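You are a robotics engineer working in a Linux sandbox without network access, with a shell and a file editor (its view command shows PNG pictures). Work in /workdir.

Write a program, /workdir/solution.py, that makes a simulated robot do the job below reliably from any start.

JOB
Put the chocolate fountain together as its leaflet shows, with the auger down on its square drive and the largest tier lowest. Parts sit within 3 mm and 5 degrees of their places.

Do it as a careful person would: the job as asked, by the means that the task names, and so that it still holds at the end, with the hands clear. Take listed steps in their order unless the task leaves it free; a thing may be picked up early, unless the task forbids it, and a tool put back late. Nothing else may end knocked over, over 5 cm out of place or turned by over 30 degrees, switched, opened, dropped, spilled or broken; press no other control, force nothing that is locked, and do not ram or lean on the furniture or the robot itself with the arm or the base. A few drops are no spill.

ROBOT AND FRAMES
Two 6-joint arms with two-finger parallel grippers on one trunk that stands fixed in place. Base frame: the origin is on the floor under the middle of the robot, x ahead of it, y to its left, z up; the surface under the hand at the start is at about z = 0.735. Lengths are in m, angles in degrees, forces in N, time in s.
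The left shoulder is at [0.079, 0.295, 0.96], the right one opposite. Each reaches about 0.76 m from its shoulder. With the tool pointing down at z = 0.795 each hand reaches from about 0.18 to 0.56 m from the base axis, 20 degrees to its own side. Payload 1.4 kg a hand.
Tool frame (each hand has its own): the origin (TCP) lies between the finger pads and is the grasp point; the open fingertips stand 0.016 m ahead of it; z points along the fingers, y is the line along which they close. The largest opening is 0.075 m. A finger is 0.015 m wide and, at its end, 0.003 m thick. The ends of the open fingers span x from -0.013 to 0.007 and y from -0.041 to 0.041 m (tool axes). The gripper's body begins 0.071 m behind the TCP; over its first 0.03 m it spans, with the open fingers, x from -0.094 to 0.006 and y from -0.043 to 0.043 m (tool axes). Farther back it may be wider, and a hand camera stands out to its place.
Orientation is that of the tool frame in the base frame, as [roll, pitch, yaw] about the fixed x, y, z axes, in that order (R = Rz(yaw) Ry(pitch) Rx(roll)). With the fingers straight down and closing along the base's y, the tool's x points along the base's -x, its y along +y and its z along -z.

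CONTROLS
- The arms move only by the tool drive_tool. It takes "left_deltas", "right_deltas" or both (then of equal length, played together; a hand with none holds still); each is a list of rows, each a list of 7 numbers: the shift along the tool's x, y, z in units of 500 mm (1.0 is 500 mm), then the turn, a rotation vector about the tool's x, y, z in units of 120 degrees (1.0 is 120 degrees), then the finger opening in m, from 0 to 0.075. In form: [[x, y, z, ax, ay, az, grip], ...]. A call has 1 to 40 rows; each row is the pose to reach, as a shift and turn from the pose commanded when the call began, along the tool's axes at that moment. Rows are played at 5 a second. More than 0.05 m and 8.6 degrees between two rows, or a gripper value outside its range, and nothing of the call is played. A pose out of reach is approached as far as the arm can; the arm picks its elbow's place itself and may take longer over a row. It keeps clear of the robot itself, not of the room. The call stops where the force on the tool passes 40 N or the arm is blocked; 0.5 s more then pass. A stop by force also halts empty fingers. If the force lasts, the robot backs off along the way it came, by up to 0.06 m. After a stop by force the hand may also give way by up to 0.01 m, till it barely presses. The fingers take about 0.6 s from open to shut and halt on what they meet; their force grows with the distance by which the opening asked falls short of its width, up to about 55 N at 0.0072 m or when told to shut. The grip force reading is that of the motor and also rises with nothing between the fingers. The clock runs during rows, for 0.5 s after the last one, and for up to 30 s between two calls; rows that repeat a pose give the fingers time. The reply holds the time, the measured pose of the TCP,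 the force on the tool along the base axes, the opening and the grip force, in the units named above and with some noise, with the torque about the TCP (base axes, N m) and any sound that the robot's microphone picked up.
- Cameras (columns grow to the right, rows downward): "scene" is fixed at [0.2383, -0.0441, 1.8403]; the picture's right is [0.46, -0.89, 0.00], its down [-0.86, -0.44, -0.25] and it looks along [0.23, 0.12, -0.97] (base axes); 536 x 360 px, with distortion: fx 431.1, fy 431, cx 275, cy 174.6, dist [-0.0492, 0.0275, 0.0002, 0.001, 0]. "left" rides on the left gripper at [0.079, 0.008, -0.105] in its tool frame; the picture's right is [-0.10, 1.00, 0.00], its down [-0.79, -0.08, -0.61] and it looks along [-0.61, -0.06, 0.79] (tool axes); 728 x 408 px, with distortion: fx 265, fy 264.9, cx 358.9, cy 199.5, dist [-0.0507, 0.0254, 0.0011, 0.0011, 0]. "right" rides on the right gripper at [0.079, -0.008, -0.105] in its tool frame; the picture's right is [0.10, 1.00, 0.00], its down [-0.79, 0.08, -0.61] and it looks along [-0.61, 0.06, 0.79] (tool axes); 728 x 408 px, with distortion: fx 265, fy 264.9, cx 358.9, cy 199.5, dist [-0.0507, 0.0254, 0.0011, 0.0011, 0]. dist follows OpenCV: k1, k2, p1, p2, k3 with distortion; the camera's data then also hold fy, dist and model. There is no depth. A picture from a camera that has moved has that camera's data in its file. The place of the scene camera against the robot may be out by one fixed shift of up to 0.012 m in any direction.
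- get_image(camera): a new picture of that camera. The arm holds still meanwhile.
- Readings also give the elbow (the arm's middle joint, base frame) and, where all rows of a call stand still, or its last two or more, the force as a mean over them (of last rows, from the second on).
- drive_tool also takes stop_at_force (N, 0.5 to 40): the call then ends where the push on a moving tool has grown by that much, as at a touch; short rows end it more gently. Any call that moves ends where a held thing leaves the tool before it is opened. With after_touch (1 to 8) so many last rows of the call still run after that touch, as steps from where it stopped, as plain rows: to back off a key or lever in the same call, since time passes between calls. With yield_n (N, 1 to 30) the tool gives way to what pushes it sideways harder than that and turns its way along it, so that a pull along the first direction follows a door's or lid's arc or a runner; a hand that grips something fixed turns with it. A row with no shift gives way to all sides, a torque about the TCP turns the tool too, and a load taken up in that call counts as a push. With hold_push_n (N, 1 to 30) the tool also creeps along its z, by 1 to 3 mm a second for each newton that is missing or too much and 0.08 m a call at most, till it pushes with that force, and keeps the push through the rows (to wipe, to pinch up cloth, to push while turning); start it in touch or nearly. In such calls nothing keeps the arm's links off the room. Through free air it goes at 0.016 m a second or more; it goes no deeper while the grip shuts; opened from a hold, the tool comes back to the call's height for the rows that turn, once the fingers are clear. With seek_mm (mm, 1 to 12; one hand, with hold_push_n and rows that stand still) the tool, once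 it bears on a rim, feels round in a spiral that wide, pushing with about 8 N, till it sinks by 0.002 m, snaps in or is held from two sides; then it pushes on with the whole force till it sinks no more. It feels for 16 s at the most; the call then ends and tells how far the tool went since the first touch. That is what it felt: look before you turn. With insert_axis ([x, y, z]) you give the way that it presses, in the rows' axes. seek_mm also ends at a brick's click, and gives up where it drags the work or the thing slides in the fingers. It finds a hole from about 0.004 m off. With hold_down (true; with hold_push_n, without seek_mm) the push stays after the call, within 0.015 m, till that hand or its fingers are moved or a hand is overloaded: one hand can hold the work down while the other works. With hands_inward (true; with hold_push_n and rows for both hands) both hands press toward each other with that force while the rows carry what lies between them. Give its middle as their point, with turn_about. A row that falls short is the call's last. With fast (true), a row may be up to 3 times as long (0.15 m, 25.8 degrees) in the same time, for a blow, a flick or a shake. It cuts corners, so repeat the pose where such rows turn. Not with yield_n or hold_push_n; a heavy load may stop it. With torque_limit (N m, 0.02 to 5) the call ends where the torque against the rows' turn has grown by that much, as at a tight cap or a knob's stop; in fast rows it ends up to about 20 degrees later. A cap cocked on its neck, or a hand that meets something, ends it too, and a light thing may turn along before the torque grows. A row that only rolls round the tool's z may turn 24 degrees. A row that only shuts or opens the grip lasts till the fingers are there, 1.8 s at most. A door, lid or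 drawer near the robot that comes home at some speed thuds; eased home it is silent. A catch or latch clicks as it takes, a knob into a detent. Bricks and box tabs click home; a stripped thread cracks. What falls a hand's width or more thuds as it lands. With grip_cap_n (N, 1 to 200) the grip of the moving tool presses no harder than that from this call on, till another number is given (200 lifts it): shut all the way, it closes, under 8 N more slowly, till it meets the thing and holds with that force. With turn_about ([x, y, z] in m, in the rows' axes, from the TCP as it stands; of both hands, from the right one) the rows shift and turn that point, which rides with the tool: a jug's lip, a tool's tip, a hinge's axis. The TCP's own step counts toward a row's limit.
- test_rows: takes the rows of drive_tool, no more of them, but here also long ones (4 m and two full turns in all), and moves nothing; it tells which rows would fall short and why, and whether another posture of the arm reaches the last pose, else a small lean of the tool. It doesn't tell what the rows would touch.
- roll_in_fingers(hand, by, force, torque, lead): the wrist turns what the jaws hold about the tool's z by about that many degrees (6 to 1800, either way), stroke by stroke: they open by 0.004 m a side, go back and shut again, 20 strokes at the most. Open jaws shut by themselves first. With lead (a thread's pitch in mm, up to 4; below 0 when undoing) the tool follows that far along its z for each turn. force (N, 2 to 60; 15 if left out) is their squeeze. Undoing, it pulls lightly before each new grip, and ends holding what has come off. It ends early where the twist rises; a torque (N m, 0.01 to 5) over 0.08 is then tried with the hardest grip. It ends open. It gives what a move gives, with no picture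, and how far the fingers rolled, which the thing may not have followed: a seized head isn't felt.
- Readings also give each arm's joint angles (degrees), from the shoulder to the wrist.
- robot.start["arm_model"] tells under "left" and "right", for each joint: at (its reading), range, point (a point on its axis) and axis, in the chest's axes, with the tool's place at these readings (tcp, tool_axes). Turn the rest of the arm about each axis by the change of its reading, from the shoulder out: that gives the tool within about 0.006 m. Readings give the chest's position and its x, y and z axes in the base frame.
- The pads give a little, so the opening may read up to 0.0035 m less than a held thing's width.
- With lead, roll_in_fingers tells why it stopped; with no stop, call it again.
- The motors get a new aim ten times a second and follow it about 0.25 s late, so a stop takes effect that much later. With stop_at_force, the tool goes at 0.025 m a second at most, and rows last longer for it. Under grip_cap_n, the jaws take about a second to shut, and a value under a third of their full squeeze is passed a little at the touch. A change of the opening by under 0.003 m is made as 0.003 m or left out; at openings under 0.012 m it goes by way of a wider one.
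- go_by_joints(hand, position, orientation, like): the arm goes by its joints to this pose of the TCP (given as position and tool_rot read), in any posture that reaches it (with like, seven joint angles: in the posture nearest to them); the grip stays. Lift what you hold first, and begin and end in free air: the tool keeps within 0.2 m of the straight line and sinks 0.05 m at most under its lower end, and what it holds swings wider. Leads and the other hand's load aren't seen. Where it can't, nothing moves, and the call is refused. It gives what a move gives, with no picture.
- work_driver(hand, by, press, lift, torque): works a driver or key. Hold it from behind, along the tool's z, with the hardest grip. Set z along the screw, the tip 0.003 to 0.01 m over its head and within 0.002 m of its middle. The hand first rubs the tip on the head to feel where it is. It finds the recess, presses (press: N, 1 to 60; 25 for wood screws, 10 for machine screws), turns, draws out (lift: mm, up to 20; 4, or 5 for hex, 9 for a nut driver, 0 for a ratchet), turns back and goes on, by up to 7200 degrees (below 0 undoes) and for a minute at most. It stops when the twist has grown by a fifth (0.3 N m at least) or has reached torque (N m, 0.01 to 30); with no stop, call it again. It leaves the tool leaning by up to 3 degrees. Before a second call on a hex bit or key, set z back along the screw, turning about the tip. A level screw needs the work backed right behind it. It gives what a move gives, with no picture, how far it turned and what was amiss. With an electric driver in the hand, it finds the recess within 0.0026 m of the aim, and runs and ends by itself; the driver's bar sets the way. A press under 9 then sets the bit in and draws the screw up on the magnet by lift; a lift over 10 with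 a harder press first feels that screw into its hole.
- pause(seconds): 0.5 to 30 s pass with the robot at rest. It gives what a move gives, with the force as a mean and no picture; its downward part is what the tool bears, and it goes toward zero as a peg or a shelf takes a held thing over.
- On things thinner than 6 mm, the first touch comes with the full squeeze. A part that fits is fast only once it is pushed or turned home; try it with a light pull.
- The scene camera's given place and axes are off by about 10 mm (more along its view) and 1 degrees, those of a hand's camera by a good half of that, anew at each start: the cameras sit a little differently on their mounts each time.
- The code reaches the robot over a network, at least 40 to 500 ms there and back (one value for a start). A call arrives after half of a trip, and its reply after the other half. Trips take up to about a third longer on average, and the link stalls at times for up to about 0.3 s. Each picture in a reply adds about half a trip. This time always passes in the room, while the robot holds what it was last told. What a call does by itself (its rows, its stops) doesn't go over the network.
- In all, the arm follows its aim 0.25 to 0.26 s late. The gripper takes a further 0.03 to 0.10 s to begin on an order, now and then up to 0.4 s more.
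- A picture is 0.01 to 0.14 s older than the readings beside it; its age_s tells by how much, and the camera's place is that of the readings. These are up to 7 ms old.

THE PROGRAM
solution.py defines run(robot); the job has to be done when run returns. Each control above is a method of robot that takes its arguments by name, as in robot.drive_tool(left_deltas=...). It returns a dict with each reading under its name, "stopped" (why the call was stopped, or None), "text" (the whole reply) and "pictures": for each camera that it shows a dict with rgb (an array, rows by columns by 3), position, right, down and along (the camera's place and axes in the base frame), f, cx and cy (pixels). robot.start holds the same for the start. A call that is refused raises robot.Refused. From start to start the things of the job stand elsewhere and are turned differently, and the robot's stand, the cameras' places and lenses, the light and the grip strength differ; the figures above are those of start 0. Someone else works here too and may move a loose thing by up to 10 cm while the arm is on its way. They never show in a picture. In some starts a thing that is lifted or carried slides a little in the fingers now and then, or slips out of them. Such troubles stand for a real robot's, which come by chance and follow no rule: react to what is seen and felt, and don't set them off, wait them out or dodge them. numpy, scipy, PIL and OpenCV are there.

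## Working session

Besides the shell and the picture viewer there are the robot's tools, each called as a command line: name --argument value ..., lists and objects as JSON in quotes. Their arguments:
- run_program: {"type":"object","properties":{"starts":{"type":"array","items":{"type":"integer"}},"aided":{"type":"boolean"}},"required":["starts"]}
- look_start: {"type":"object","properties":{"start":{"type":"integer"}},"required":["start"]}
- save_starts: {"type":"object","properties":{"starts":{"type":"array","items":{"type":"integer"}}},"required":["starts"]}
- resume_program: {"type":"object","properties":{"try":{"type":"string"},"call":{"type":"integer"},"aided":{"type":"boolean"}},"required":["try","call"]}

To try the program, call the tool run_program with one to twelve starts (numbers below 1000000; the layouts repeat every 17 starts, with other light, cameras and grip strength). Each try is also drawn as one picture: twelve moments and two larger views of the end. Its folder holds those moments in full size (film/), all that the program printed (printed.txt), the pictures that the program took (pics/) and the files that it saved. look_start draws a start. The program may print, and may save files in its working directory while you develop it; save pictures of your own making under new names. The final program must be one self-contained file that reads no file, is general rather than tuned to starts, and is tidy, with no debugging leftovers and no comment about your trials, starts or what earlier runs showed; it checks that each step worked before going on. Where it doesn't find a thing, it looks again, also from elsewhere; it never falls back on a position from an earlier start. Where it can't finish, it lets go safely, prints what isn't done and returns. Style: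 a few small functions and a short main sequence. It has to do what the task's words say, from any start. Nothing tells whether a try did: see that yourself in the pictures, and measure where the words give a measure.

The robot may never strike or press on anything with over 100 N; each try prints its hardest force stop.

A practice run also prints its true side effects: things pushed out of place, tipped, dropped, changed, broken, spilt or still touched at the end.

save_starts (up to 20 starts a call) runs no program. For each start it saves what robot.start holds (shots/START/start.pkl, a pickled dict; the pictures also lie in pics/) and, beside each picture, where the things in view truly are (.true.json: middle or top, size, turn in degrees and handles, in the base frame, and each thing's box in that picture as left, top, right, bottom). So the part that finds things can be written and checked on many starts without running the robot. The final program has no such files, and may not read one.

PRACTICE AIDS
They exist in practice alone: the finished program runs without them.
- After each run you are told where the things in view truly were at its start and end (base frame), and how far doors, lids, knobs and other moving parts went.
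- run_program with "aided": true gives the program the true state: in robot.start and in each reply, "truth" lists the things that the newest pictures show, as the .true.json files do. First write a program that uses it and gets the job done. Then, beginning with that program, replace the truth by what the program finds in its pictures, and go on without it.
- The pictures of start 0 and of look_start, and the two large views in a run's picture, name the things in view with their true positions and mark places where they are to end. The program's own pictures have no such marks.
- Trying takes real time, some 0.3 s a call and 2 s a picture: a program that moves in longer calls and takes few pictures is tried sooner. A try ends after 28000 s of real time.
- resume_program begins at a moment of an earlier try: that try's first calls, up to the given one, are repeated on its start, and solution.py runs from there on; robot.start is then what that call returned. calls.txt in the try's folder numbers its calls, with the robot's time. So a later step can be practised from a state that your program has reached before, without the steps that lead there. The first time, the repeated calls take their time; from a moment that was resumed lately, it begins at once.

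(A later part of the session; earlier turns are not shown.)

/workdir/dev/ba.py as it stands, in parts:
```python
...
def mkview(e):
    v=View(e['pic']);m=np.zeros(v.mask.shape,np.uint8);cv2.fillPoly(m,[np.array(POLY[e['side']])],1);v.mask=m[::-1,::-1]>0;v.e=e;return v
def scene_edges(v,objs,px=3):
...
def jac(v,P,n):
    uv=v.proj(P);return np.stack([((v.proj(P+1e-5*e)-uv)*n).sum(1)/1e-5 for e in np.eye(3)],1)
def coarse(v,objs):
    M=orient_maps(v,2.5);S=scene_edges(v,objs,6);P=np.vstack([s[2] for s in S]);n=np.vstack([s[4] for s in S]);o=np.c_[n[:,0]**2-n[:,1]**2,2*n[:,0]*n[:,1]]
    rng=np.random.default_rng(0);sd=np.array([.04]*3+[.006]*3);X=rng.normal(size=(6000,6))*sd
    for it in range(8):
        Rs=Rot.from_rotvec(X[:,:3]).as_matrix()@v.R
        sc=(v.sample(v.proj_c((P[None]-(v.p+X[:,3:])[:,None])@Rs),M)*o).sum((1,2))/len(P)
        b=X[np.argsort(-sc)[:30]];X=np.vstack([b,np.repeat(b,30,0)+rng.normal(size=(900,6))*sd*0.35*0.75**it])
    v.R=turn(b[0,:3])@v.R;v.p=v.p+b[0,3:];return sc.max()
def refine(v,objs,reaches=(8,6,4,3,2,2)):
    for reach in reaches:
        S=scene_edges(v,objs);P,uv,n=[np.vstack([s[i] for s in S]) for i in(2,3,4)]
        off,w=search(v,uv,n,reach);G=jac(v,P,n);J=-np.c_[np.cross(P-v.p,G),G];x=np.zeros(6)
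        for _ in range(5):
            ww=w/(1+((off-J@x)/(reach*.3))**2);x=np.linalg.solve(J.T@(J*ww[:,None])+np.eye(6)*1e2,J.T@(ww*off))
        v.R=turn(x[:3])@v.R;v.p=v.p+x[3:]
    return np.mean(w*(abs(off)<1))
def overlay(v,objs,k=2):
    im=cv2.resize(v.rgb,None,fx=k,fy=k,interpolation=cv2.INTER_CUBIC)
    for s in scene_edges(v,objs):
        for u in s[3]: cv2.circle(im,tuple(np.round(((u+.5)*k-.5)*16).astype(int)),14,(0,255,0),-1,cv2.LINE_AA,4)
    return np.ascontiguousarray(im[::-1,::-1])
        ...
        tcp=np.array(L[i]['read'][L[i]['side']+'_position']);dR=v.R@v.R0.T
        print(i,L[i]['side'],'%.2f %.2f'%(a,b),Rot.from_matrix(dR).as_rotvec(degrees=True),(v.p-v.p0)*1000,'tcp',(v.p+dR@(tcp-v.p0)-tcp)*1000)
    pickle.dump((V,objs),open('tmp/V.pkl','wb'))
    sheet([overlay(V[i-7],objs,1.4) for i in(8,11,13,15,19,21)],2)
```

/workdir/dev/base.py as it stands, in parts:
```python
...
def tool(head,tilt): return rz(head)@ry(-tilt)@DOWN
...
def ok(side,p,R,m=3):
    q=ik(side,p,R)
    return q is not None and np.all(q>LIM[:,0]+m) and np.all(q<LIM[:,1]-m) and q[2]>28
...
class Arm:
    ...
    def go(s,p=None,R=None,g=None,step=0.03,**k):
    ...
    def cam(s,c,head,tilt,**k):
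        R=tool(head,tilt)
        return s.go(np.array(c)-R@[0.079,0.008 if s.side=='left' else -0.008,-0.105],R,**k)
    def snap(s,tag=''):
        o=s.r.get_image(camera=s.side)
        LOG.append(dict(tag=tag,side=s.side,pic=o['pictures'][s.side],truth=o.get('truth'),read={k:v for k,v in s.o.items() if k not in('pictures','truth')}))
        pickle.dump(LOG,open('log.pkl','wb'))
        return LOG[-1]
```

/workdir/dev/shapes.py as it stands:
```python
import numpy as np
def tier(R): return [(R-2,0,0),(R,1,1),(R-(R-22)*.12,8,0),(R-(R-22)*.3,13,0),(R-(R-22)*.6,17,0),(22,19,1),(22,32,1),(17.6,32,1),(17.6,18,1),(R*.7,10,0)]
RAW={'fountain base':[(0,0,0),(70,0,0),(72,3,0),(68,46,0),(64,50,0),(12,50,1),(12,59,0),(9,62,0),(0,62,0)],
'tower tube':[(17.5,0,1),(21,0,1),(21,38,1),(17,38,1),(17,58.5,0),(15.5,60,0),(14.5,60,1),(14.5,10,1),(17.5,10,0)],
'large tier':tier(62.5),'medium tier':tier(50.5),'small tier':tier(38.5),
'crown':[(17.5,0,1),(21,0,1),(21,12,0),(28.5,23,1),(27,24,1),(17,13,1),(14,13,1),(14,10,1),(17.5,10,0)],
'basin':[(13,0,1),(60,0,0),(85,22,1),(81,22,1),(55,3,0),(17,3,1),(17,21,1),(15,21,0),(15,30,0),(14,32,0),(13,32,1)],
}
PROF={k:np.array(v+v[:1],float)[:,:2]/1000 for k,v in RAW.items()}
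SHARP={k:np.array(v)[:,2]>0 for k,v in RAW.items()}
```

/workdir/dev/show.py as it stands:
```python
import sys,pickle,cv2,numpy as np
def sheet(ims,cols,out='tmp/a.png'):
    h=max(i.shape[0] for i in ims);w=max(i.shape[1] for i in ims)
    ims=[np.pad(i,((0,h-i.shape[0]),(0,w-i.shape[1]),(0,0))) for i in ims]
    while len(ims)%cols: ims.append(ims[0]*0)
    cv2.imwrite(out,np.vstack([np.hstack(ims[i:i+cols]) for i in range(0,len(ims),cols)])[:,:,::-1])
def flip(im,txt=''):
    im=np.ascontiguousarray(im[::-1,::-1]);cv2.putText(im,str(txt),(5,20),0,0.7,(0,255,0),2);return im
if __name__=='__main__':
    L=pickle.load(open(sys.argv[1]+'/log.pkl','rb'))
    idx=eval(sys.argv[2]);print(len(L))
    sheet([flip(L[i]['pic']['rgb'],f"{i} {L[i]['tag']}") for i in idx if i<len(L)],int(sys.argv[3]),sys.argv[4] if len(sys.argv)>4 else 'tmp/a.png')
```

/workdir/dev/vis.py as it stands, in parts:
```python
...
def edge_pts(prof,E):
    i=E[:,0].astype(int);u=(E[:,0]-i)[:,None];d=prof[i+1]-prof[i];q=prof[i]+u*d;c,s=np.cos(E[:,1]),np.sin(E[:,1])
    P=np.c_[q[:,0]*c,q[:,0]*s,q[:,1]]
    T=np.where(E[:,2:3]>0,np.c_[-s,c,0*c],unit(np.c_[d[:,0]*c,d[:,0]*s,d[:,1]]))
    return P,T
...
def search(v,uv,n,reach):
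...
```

View /workdir/tmp/a.png

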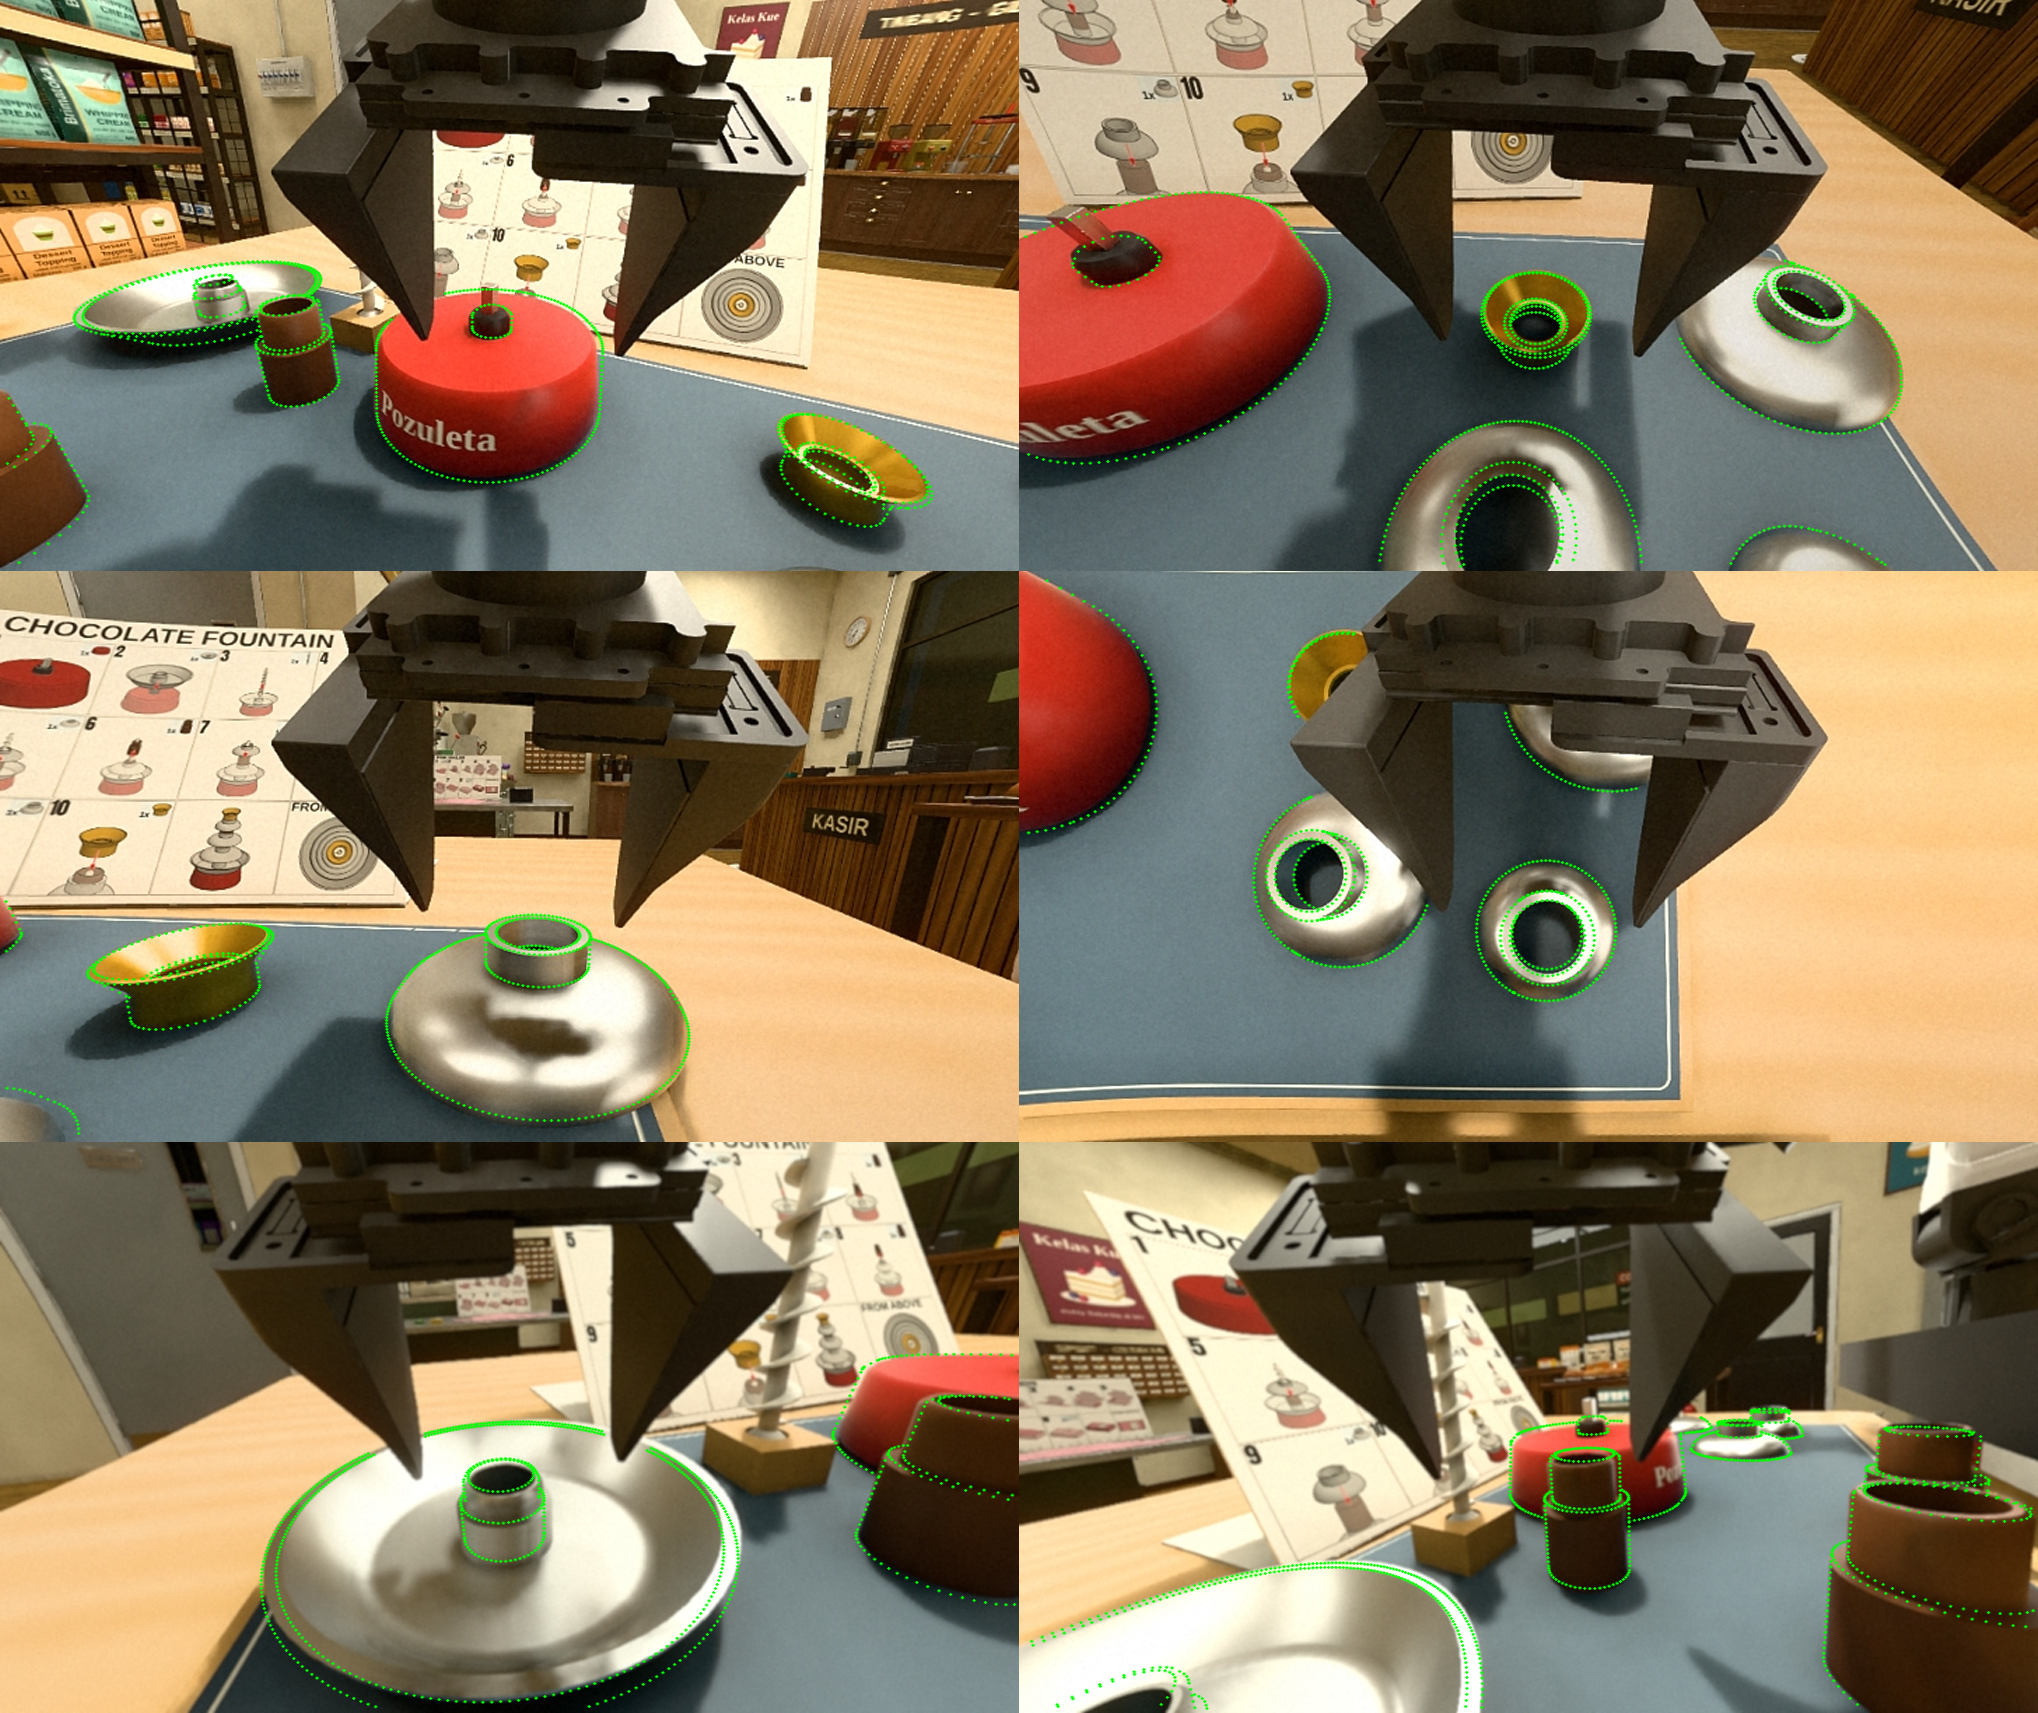

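```bash
cd /workdir; cat > dev/ba2.py <<'E'
import sys;sys.path.insert(0,'dev')
from ba import *
import shapes
V,objs=pickle.load(open('tmp/V.pkl','rb'));obj0=[o[1].copy() for o in objs]
par=dict(bR=72,bz=3,bR0=70,bR1=66,bz1=46,bR2=63,bH=50,kr=12,kz=59,kr2=9,kH=62,tR=21,tS=38,tr=17,tc=58.5,tr2=15.5,ti=14.5,tH=60,
 cR=22,ci=17.6,cz=19,czi=18,cH=32,L=62.5,M=50.5,S=38.5,d0=1,d1=8,d2=13,d3=17,wR=21,wz=12,wR1=28.5,wz1=23,wR2=27,wz2=24,wR3=17,wz3=13,wi=14,wz4=10,
 aR0=62,aR=85,az=23,aR2=81,az2=23,aR3=55,af=3,hR=18,hz=21,hr=15.5,hc=30,hr2=14,hH=32,hi=13)
def build(p):
    g=type('o',(),p)
    def tier(R): return [(R-2,0),(R,g.d0),(R-(R-22)*.12,g.d1),(R-(R-22)*.3,g.d2),(R-(R-22)*.6,g.d3),(g.cR,g.cz),(g.cR,g.cH),(g.ci,g.cH),(g.ci,g.czi),(R*.7,8)]
    D={'fountain base':[(0,0),(g.bR0,0),(g.bR,g.bz),(g.bR1,g.bz1),(g.bR2,g.bH),(g.kr,g.bH),(g.kr,g.kz),(g.kr2,g.kH),(0,g.kH)],
    'tower tube':[(17.5,0),(g.tR,0),(g.tR,g.tS),(g.tr,g.tS),(g.tr,g.tc),(g.tr2,g.tH),(g.ti,g.tH),(g.ti,10),(17.5,10)],
    'large tier':tier(g.L),'medium tier':tier(g.M),'small tier':tier(g.S),
    'crown':[(17.5,0),(g.wR,0),(g.wR,g.wz),(g.wR1,g.wz1),(g.wR2,g.wz2),(g.wR3,g.wz3),(g.wi,g.wz3),(g.wi,g.wz4),(17.5,g.wz4)],
    'basin':[(g.hi,0),(g.aR0,0),(g.aR,g.az),(g.aR2,g.az2),(g.aR3,g.af),(g.hR,g.af),(g.hR,g.hz),(g.hr,g.hz),(g.hr,g.hc),(g.hr2,g.hH),(g.hi,g.hH)]}
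    return {k:np.array(v+v[:1],float)/1000 for k,v in D.items()}
names=list(par);p0=dict(par);nP=len(names);nO=len(objs)*2;N=nP+nO+6*len(V)
for reach in(6,6,5,4,4,3,3,3,2,2,2,1.5,1.5,1.5):
    PROF.update(build(par));dP=[build({**par,k:par[k]+1}) for k in names]
    H=np.zeros((N,N));b=np.zeros(N);res=[]
    for i,v in enumerate(V):
        for k,E,P,uv,n in scene_edges(v,objs):
            nm=objs[k][0];off,w=search(v,uv,n,reach);G=jac(v,P,n);J=np.zeros((len(P),N))
            for j in range(nP): J[:,j]=((edge_pts(dP[j][nm],E)[0]+objs[k][1]-P)*G).sum(1)
            J[:,nP+2*k:nP+2*k+2]=G[:,:2]/1000;J[:,nP+nO+6*i:nP+nO+6*i+6]=-np.c_[np.cross(P-v.p,G),G]/1000
            w=w/(1+(off/(reach*.3))**2);H+=J.T@(J*w[:,None]);b+=J.T@(w*off);res+=list(off[w>.1])
    pr=np.r_[np.full(nP,.5),np.full(nO,40),np.full(6*len(V),.001)]
    b[:nP]+=pr[:nP]*[p0[k]-par[k] for k in names];b[nP:nP+nO]+=40*1000*np.array([(a-o[1])[:2] for a,o in zip(obj0,objs)]).ravel()
    C=np.linalg.inv(H+np.diag(pr));x=C@b*1.3
    for j,k in enumerate(names): par[k]+=x[j]
    for k,o in enumerate(objs): o[1][:2]+=x[nP+2*k:nP+2*k+2]/1000
    for i,v in enumerate(V): d=x[nP+nO+6*i:][:6]/1000;v.R=turn(d[:3])@v.R;v.p=v.p+d[3:]
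print(np.std(res),' '.join(f'{k}={par[k]:.2f}({C[j,j]**.5:.2f})' for j,k in enumerate(names)))
print([(o[1]-a)[:2]*1000 for a,o in zip(obj0,objs)])
pickle.dump((V,objs),open('tmp/V2.pkl','wb'))
sheet([overlay(V[i-7],objs,1.4) for i in(9,12,17,19)],2)
E
time python3 dev/ba2.py
cat > dev/kin.py <<'E'
import numpy as np,cv2
def turn(w): return cv2.Rodrigues(np.asarray(w,float))[0]
def fk(side,q):
    """returns tcp,R,points,axes"""
    s=1 if side=='left' else -1;q=np.radians(q)
    chain=[([0.06,0.3*s,0.96],[0,0,-s],0),([0.02,0,0],[0,1,0],0),([0,0,0.264],[0,1,0],0),([-0.06,0,0.245],[0,1,0],0),([0,0,0.074],[-s,0,0],np.pi/2),([0,0,0.1661],[0,0,-s],0)]
    p=np.zeros(3);R=np.eye(3);P=[];A=[]
    for (o,a,z),t in zip(chain,q):
        p=p+R@o;P.append(p);A.append(R@a);R=R@turn(np.array(a)*(t-z))
    return p+R@[0.0442,0,0],R,np.array(P),np.array(A)
E
cat > tmp/j.py <<'E'
import sys;sys.path.insert(0,'dev')
from ba import *;from kin import fk
V,objs=pickle.load(open('tmp/V2.pkl','rb'))
for v in V:
    s=v.e['side'];r=v.e['read'];q=np.delete(r[s+'_joint angles'],2);p,R,P,A=fk(s,q)
    J=np.c_[A,np.cross(A,v.p0-P)].T;e=np.r_[Rot.from_matrix(v.R@v.R0.T).as_rotvec(),v.p-v.p0]
    print(s,q,(p-r[s+'_position'])*1000,np.degrees(e[:3]),e[3:]*1000,'dq',np.degrees(np.linalg.solve(J,e)))
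    Rr=Rot.from_euler('xyz',r[s+'_tool_rot'],degrees=True).as_matrix()
    if v in(V[0],V[1],V[2],V[-1],V[-2],V[-3]): print('     mount',Rr.T@(v.p0-r[s+'_position'])*1000,Rot.from_matrix(Rr.T@v.R0).as_rotvec(degrees=True))
E
python3 tmp/j.py
```

```text
0.45448719922955516 bR=71.53(0.10) bz=5.08(0.74) bR0=70.84(0.10) bR1=65.87(0.14) bz1=46.78(0.31) bR2=62.98(0.24) bH=49.85(0.14) kr=12.42(0.10) kz=58.48(0.46) kr2=10.47(0.34) kH=61.86(0.29) tR=20.22(0.03) tS=35.79(0.09) tr=16.17(0.04) tc=55.90(0.22) tr2=12.76(0.12) ti=12.86(0.04) tH=60.08(0.09) cR=20.97(0.04) ci=16.78(0.04) cz=18.22(0.16) czi=18.24(0.18) cH=32.07(0.12) L=62.05(0.08) M=49.92(0.06) S=38.21(0.10) d0=0.39(0.14) d1=8.40(0.13) d2=12.87(0.19) d3=16.46(0.74) wR=20.22(0.08) wz=13.77(0.26) wR1=27.75(0.06) wz1=23.82(0.10) wR2=27.81(0.05) wz2=23.78(0.11) wR3=16.01(0.07) wz3=12.63(0.11) wi=13.17(0.06) wz4=12.36(0.14) aR0=58.88(0.51) aR=86.66(0.08) az=27.59(0.12) aR2=81.01(0.08) az2=27.19(0.12) aR3=55.00(1.41) af=1.64(0.30) hR=19.29(0.08) hz=24.56(0.20) hr=16.62(0.12) hc=27.56(0.38) hr2=13.03(0.07) hH=31.76(0.17) hi=13.04(0.08)
[array([-0.48, -0.06]), array([ 0.2 , -0.22]), array([0.08, 0.16]), array([-0.15,  0.  ]), array([-0.19,  0.19]), array([-0.04, -0.08]), array([0.04, 0.09]), array([ 0.43, -0.31]), array([0.12, 0.23])]
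right [ 51.3  22.4 101.9  42.   97.5  30.2] [-0.22 -0.02  0.03] [-1.24  3.07 -3.58] [ 1.6  -5.58 10.31] dq [-2.    0.07 -1.4   4.47 -1.2   1.94]
     mount [  79.09   -8.02 -104.3 ] [-30.53 -27.71  81.12]
right [ 54.3  16.  118.9  15.7 108.7  29.6] [-0.49 -0.43 -0.27] [-0.48  3.28 -2.48] [-2.15 -8.96  4.6 ] dq [-1.84 -0.66  0.16  3.39 -1.76  1.82]
     mount [  79.34   -7.94 -104.64] [-30.52 -27.77  81.16]
right [ 58.8  12.6 131.6  -4.7 116.2  27.6] [-0.5  -0.25 -0.18] [-0.29  3.16 -1.56] [ -3.24 -11.86   0.27] dq [-1.85 -1.09  1.27  2.42 -2.13  1.61]
     mount [  79.31   -8.07 -104.45] [-30.57 -27.76  81.12]
right [ 20.8   6.  113.8  43.4  97.3  19.9] [-0.36 -0.32  0.26] [ 1.12  2.9  -3.3 ] [ 0.54  3.14 11.39] dq [-1.15  1.08 -3.    4.57 -1.37  2.68]
right [ 25.   24.6 113.7  34.9  94.2  24.9] [-0.58 -0.26  0.06] [ 0.17  2.95 -3.91] [ 5.04  0.31 13.6 ] dq [-1.82  0.62 -3.21  5.36 -1.14  2.24]
right [ 30.9  14.1 140.4 -12.5 111.2  23.6] [-0.51 -0.02 -0.18] [ 1.53  3.09 -1.78] [-2.81 -3.08  4.38] dq [-1.82 -0.46 -0.81  3.81 -2.31  1.89]
right [  0.    6.  151.6 -20.5  90.9  -0.3] [0.28 0.06 0.25] [ 3.68  2.95 -1.67] [-3.53  6.24  5.61] dq [-0.81 -0.47 -1.89  5.36 -2.11  3.13]
right [ -0.2  31.2 105.9  44.6  90.6   0. ] [-0.52  0.36  0.11] [ 1.43  2.49 -4.27] [ 7.94  5.89 14.98] dq [-0.76  1.45 -5.02  6.1  -1.52  3.47]
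right [  6.1  41.4 104.6  65.3  87.5   6. ] [-0.28  0.09  0.06] [-1.19  2.03 -4.75] [17.05  4.71 15.65] dq [-1.46  1.64 -6.02  6.38 -0.88  3.32]
right [28.7 41.7 66.  83.1 84.7 28.8] [0.07 0.11 0.52] [-1.44  2.81 -4.47] [13.66  2.69 14.12] dq [-1.81  3.81 -7.99  7.1  -0.59  2.61]
left [  1.2  14.9 114.3  40.4  90.2   1.1] [-0.23  0.32  0.54] [-1.38  2.57 -3.81] [ 1.78 12.36  3.43] dq [-1.25  1.67 -1.99  2.84 -2.33 -4.72]
left [ 0.4 63.3 60.3 85.6 90.   0.3] [-0.31  0.31  0.19] [-4.25  2.17 -2.04] [ 7.3  12.75  4.75] dq [-0.94  2.7  -5.09  4.53 -2.27 -4.68]
left [  0.6   6.7 146.2  -7.3  90.2   0.5] [-0.21 -0.    0.25] [ 0.75  4.03 -5.93] [ 7.44 15.39  2.68] dq [-1.57  3.53 -4.47  4.96 -3.66 -6.59]
left [ 11.9  -7.2 133.7  33.8  75.2 -34.9] [-0.06 -0.08  0.46] [ 0.15  1.39 -3.69] [ 8.63  9.23 -1.66] dq [-1.63  2.19 -1.41  1.92 -1.92 -5.13]
left [ 10.6  -5.3 155.3  -8.   63.7 -30.5] [0.04 0.09 0.16] [ 1.24  0.37 -3.56] [ 9.06  8.34 -3.05] dq [-1.47  2.73 -1.78  1.95 -2.19 -5.21]
left [ 11.7  -7.8 133.8  34.   74.7 -35.1] [-0.58  0.33  0.03] [ 0.12  1.32 -3.7 ] [ 8.72  8.94 -1.32] dq [-1.6   2.15 -1.47  1.98 -1.96 -5.11]
     mount [  78.81    7.69 -104.67] [-28.51 -31.37  91.82]
left [ 44.4   0.2 131.7  48.   89.7 -35.6] [-0.22  0.35  0.14] [ 0.68  2.8  -3.5 ] [15.14  6.66 -0.97] dq [-2.62  1.94 -1.16  1.72 -1.48 -6.13]
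     mount [  78.54    7.97 -104.73] [-28.39 -31.37  91.8 ]
left [ 55.5  31.6 113.3  62.2 101.5 -21.7] [0.01 0.38 0.45] [ 0.86  4.49 -1.79] [18.72  6.24  0.4 ] dq [-2.7   1.53 -1.38  2.   -0.81 -5.57]
     mount [  78.61    8.15 -105.02] [-28.45 -31.3   91.82]/workdir/dev/vis.py:4: RuntimeWarning: invalid value encountered in divide
  def unit(v): return v/np.linalg.norm(v,axis=-1,keepdims=True)

real	0m10.518s
user	0m19.938s
sys	0m0.324s
```

View /workdir/tmp/a.png

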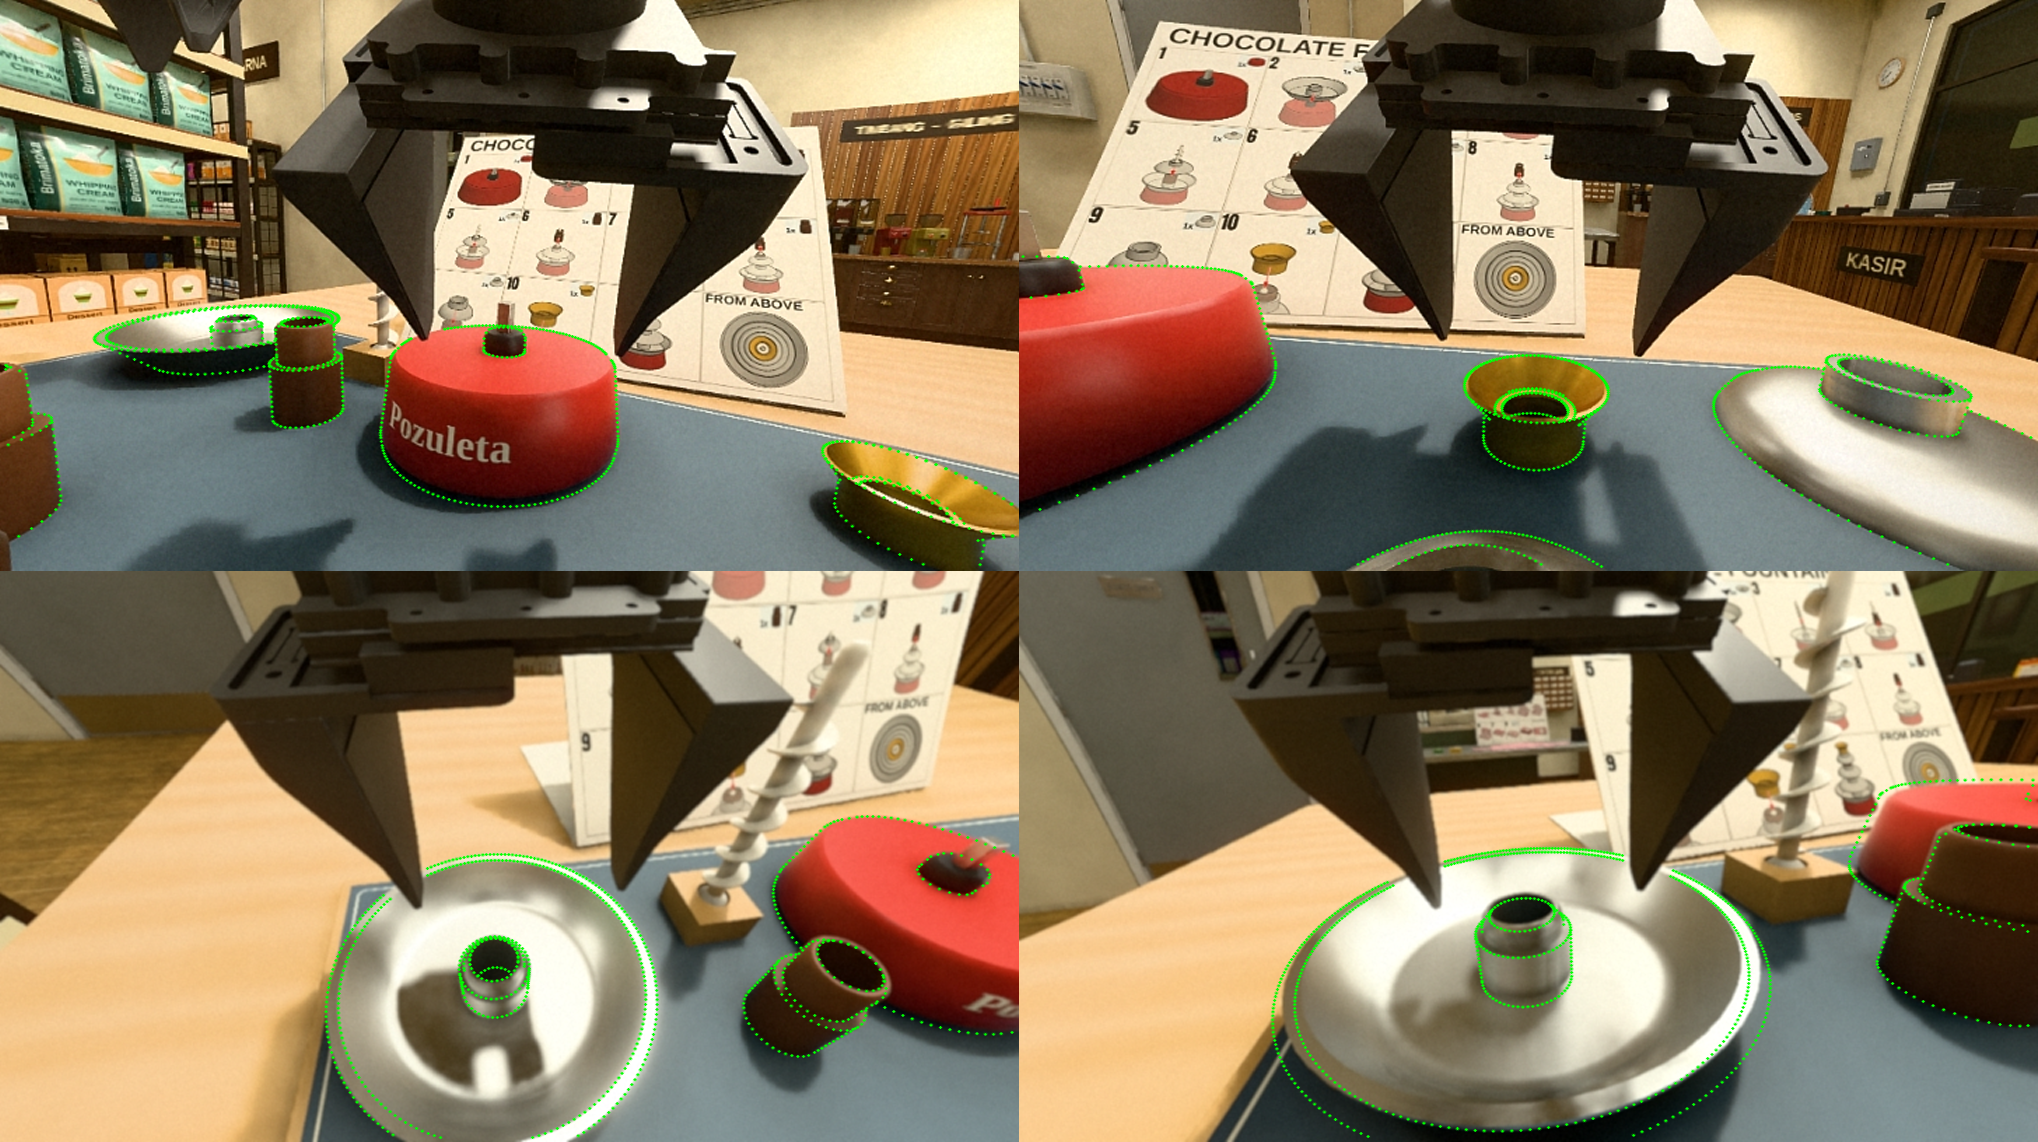

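```bash
cd /workdir; cat > dev/e2.py <<'E'
def run(robot):
    L=Arm(robot,'left');R=Arm(robot,'right')
    R.go([0.35,-0.25,1.05],tool(30,40))
    L.go([0.45,0.15,1.0],tool(0,50))
    R.cam([0.38,-0.1,1.07],90,80);R.snap('grip')
    R.cam([0.45,-0.08,1.0],90,80);R.snap('grip')
    for g in(0.075,0.055,0.04,0.02,0.0):
        R.go(g=g);R.snap('own')
    R.go([0.35,-0.25,1.05],tool(30,40),g=0.075)
    L.go([0.35,0.4,1.0],tool(20,20))
    rng=np.random.default_rng(1)
    for A,s in((R,-1),(L,1)):
        n=0
        while n<26:
            p=np.array([rng.uniform(0.28,0.47),s*rng.uniform(0.0,0.42),rng.uniform(0.86,1.0) if s<0 else rng.uniform(0.97,1.02)])
            t=rng.uniform(-10,50) if s<0 else rng.uniform(-15,30);h=-s*rng.uniform(-20,80)
            Rt=tool(h,t);c=p+Rt@[0.079,0,-0.105]
            if c[0]<0.21 or not ok(A.side,p,Rt,6) or not ok(A.side,(p+A.p)/2,Rot.from_matrix([Rt,A.R]).mean().as_matrix()):continue
            A.go(p,Rt);A.snap('cal');n+=1
        A.go([0.35,s*0.4,1.0],tool(s*20,20))
    for c,h,t in(([0.25,0.32,0.95],0,10),([0.24,0.33,0.88],0,30),([0.22,0.33,0.83],0,45),([0.22,0.33,0.81],0,55),([0.24,0.33,0.88],0,30)):
        L.cam(c,h,t) and L.snap('basin')
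    R.go([0.39,-0.1,0.95],tool(40,50))
    R.go([0.39,0.0,0.88],tool(45,50));R.snap('small')
    p=R.p.copy()
    for d in([2,0,0],[4,0,0],[2,0,0],[0,0,0],[0,2,0],[0,4,0],[0,2,0],[0,0,0],[0,0,-3],[0,0,-6],[0,0,-3],[0,0,0]):
        R.go(p+np.array(d)/1000);R.snap('small')
E
cat dev/base.py dev/e2.py > solution.py
```

```text
(no output)
```

run_program --starts '[2]' --aided true

```text
start 2: the program ran to its end; ended at 247 s after 161 calls; force stops 0; side effects: none; picture: runs/005_start2/film.png
truly, at the start (base frame, m): fountain base middle [0.386, 0.03, 0.787], turned -90.0 degrees; tower tube middle [0.222, 0.17, 0.777], turned 77.0 degrees; basin middle [0.387, 0.305, 0.763], turned -90.0 degrees; tower tube middle [0.193, 0.051, 0.777], turned -19.0 degrees; auger middle [0.416, 0.155, 0.833], turned -90.0 degrees; medium tier middle [0.289, -0.156, 0.763], turned -91.0 degrees; large tier middle [0.399, -0.308, 0.763], turned -18.0 degrees; tower tube middle [0.34, 0.146, 0.777], turned 142.0 degrees; crown middle [0.39, -0.163, 0.759], turned -15.0 degrees; small tier middle [0.259, -0.27, 0.763], turned -90.0 degrees; fountain board middle [0.326, 0.03, 0.753], turned -90.0 degrees; fountain leaflet middle [0.622, 0.017, 0.868], turned -85.0 degrees
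truly, at the end (base frame, m): fountain base middle [0.386, 0.03, 0.787], turned -90.0 degrees; tower tube middle [0.222, 0.17, 0.777], turned 77.0 degrees; basin middle [0.387, 0.305, 0.763], turned -90.0 degrees; tower tube middle [0.193, 0.051, 0.777], turned -19.0 degrees; auger middle [0.416, 0.155, 0.833], turned -90.0 degrees; medium tier middle [0.289, -0.156, 0.763], turned -91.0 degrees; large tier middle [0.399, -0.308, 0.763], turned -18.0 degrees; tower tube middle [0.34, 0.146, 0.777], turned 142.0 degrees; crown middle [0.39, -0.163, 0.759], turned -15.0 degrees; small tier middle [0.259, -0.27, 0.763], turned -90.0 degrees; fountain board middle [0.326, 0.03, 0.753], turned -90.0 degrees; fountain leaflet middle [0.622, 0.017, 0.868], turned -85.0 degrees
4.0] [1.41, -0.41, -0.25] 0.075 0.1
go left [0.3501 0.322  0.8116] err [1.3 0.4 0.7] [-0.   0.2 -0. ] None [-6.2, -1.2, 0.0, 161.3, -24.7, 85.6, -4.4] [0.5, -0.17, 0.62] 0.075 0.0
go left [0.3513 0.322  0.8145] err [2.1 0.5 1.4] [ 0.1 -0.1 -0.2] None [-7.1, 2.0, 0.0, 170.0, -46.9, 84.1, -4.2] [0.0, -0.24, 1.51] 0.075 0.1
go left [0.3609 0.322  0.8286] err [-0.7  0.2  0.4] [ 0.  -0.3  0.1] None [-5.0, 1.6, 0.0, 143.1, 5.1, 87.6, -4.2] [-1.29, 0.18, 0.26] 0.075 0.0
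go right [ 0.39 -0.1   0.95] err [ 0.2 -2.5  1.4] [-0.   0.2 -0.7] None [28.0, -5.9, 0.0, 128.6, 8.0, 81.3, -7.3] [-0.77, -0.34, 0.05] 0.0748 0.0
go right [0.39 0.   0.88] err [-1.5 -2.1 -0.3] [-0.2  0.4  0.1] None [41.3, 14.1, 0.0, 125.3, -9.0, 87.1, -2.3] [-0.86, -1.07, -0.17] 0.0748 0.1
go right [0.392 0.    0.88 ] err [-1.1 -1.2 -0.6] [-0.1  0.3 -0. ] None [41.2, 14.6, 0.0, 124.8, -9.0, 87.1, -2.4] [-0.69, -0.64, 0.24] 0.0748 0.1
go right [0.394 0.    0.88 ] err [-1.  -0.5 -0.2] [-0.1  0.2 -0.1] None [41.1, 14.8, 0.0, 124.5, -9.0, 87.0, -2.4] [-1.14, -0.8, -0.39] 0.0748 0.0
go right [0.392 0.    0.88 ] err [ 0.6 -0.  -0.1] [-0.1  0.2 -0.1] None [41.2, 14.8, 0.0, 124.5, -9.0, 87.0, -2.4] [0.2, 0.22, 0.04] 0.0748 0.1
go right [0.39 0.   0.88] err [ 1.1 -0.2 -1.2] [-0.2  0.4  0.1] None [41.3, 14.8, 0.0, 124.7, -9.0, 87.1, -2.3] [0.76, 1.03, -0.17] 0.0748 0.1
go right [0.39  0.002 0.88 ] err [ 0.2 -1.4 -1.4] [-0.2  0.3  0.1] None [41.5, 14.8, 0.0, 124.6, -9.0, 87.3, -2.2] [-0.01, -0.36, -0.02] 0.0748 0.0
go right [0.39  0.004 0.88 ] err [-0.5 -2.4 -1.4] [-0.2  0.3  0.1] None [41.7, 14.9, 0.0, 124.6, -9.0, 87.4, -2.1] [-0.05, -0.4, 0.15] 0.0748 0.1
go right [0.39  0.002 0.88 ] err [-0.4 -0.6 -1.3] [-0.2  0.3 -0. ] None [41.7, 14.8, 0.0, 124.6, -9.0, 87.4, -2.1] [0.38, 0.38, -0.75] 0.0748 0.1
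go right [0.39 0.   0.88] err [ 0.1  0.4 -0.5] [-0.2  0.3 -0.1] None [41.5, 14.7, 0.0, 124.7, -9.0, 87.3, -2.1] [0.57, 0.93, -0.49] 0.0748 0.0
go right [0.39  0.    0.877] err [0.9 0.6 2.1] [ 0.   0.  -0.1] None [41.5, 14.7, 0.0, 124.9, -9.6, 87.3, -2.1] [0.32, 0.37, 0.44] 0.0748 0.0
go right [0.39  0.    0.874] err [0.4 0.6 2.6] [ 0.   0.  -0.1] None [41.5, 15.0, 0.0, 125.2, -10.1, 87.3, -2.1] [-0.68, -0.11, 0.47] 0.0748 0.1
go right [0.39  0.    0.877] err [ 0.   0.5 -0.5] [-0.1  0.2 -0. ] None [41.5, 15.0, 0.0, 125.2, -10.0, 87.3, -2.1] [-0.1, -0.13, -0.54] 0.0748 0.0
go right [0.39 0.   0.88] err [-1.  -0.5 -4.2] [-0.3  0.5 -0. ] None [41.6, 14.9, 0.0, 125.2, -9.4, 87.3, -2.1] [0.07, 0.5, -0.89] 0.0748 0.1
```

```bash
cd /workdir; cat > tmp/c.py <<'E'
import sys;sys.path.insert(0,'dev')
from show import *
L=pickle.load(open('runs/005_start2/log.pkl','rb'))
def crop(i,x0,y0,x1,y1,k):
    im=L[i]['pic']['rgb'][::-1,::-1][y0:y1,x0:x1]
    return cv2.resize((255*(im/255.)**.6).astype(np.uint8),None,fx=k,fy=k,interpolation=cv2.INTER_CUBIC)
sheet([crop(0,130,150,480,408,2.6),crop(1,60,150,410,408,2.6)],2)
E
python3 tmp/c.py
```

```text
(no output)
```

View /workdir/tmp/a.png

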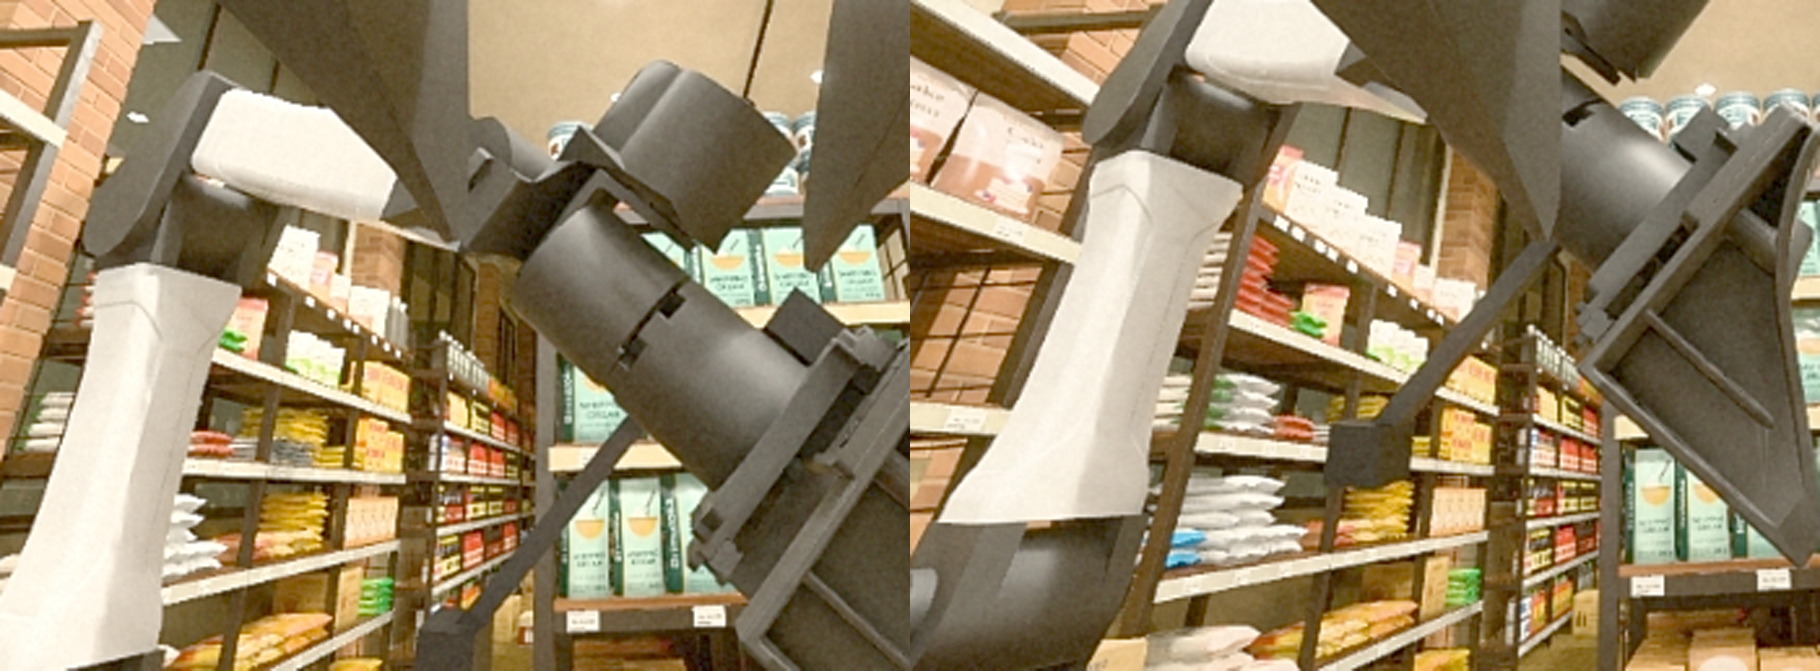

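```bash
cd /workdir; export OMP_NUM_THREADS=1 OPENBLAS_NUM_THREADS=1; cat > tmp/k.py <<'E'
import sys;sys.path.insert(0,'dev')
from ba import *;from kin import fk
src=open('dev/ba2.py').read()
exec(src[src.index('par=dict'):src.index('names=list')])
par.update(bR=71.5,bz=5,bR0=70.8,bR1=65.9,bz1=46.8,kr=12.4,kz=58.5,kr2=10,tR=20.2,tS=36,tr=16.1,tc=57,tr2=14,ti=13,cR=21,ci=16.8,cz=18,L=62,M=50,S=38,d0=.4,d1=8.4,d3=16.5,wR=20.2,wz=13.5,wR1=28,wz1=24,wR2=26,wR3=16,wz3=12.6,wi=13,
 aR=84.5,az=20,az2=20,aR2=79,hR=18.5,hz=22,hr=16,hc=29,hr2=14)
PROF.update(build(par))
V0,objs=pickle.load(open('tmp/V2.pkl','rb'))
L=[v.e for v in V0]+pickle.load(open('runs/005_start2/log.pkl','rb'))[7:]
out=[]
for i,e in enumerate(L):
    v=mkview(e);s=e['side'];q=np.delete(e['read'][s+'_joint angles'],2)
    dq=np.array([-1.5,.6,-3,5,-1.5,2.5] if s=='right' else [-1.6,2,-1.5,2,-2,-5])
    p,R,_,_=fk(s,q);p2,R2,_,_=fk(s,q+dq);v.R=R2@R.T@v.R;v.p=p2+R2@R.T@(v.p-p)
    a=coarse(v,objs);b=refine(v,objs);print(i,s[0],'%.2f %.2f'%(a,b),end=' | ');out.append((e,v.p,v.R))
pickle.dump((out,objs,par),open('tmp/V3.pkl','wb'))
ims=[]
for e,p,R in out:
    if e['tag']=='basin': v=mkview(e);v.p=p;v.R=R;ims.append(overlay(v,objs,1.4))
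sheet(ims[:4],2)
E
sed -i 's/sd=np.array(\[.04\]\*3+\[.006\]\*3);X=rng.normal(size=(6000,6))/sd=np.array([.02]*3+[.005]*3);X=rng.normal(size=(3000,6))/' dev/ba.py; time python3 tmp/k.py
```

```text
0 r 0.40 0.72 | 1 r 0.34 0.50 | 2 r 0.34 0.47 | 3 r 0.49 0.79 | 4 r 0.43 0.76 | 5 r 0.43 0.81 | 6 r 0.43 0.79 | 7 r 0.44 0.86 | 8 r 0.43 0.71 | 9 r 0.44 0.83 | 10 l 0.39 0.40 | 11 l 0.43 0.60 | 12 l 0.29 0.53 | 13 l 0.37 0.53 | 14 l 0.31 0.55 | 15 l 0.37 0.54 | 16 l 0.40 0.55 | 17 l 0.39 0.66 | 18 r 0.41 0.86 | 19 r 0.46 0.82 | 20 r 0.51 0.68 | 21 r 0.45 0.78 | 22 r 0.28 0.67 | 23 r 0.45 0.82 | 24 r 0.38 0.73 | 25 r 0.53 0.87 | 26 r 0.40 0.86 | 27 r 0.45 0.81 | 28 r 0.41 0.82 | 29 r 0.38 0.74 | 30 r 0.31 0.73 | 31 r 0.41 0.79 | 32 r 0.33 0.76 | 33 r 0.41 0.80 | 34 r 0.34 0.76 | 35 r 0.46 0.84 | 36 r 0.34 0.76 | 37 r 0.39 0.70 | 38 r 0.42 0.69 | 39 r 0.35 0.77 | 40 r 0.35 0.61 | 41 r 0.39 0.71 | 42 r 0.48 0.86 | Traceback (most recent call last):
  File "/workdir/tmp/k.py", line 15, in <module>
    a=coarse(v,objs);b=refine(v,objs);print(i,s[0],'%.2f %.2f'%(a,b),end=' | ');out.append((e,v.p,v.R))
  File "/workdir/dev/ba.py", line 21, in coarse
    M=orient_maps(v,2.5);S=scene_edges(v,objs,6);P=np.vstack([s[2] for s in S]);n=np.vstack([s[4] for s in S]);o=np.c_[n[:,0]**2-n[:,1]**2,2*n[:,0]*n[:,1]]
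                                                   ~~~~~~~~~^^^^^^^^^^^^^^^^^^^
    return _nx.concatenate(arrs, 0, dtype=dtype, casting=casting)
           ~~~~~~~~~~~~~~~^^^^^^^^^^^^^^^^^^^^^^^^^^^^^^^^^^^^^^^
ValueError: need at least one array to concatenate

real	0m27.484s
user	0m22.468s
sys	0m2.236s
```

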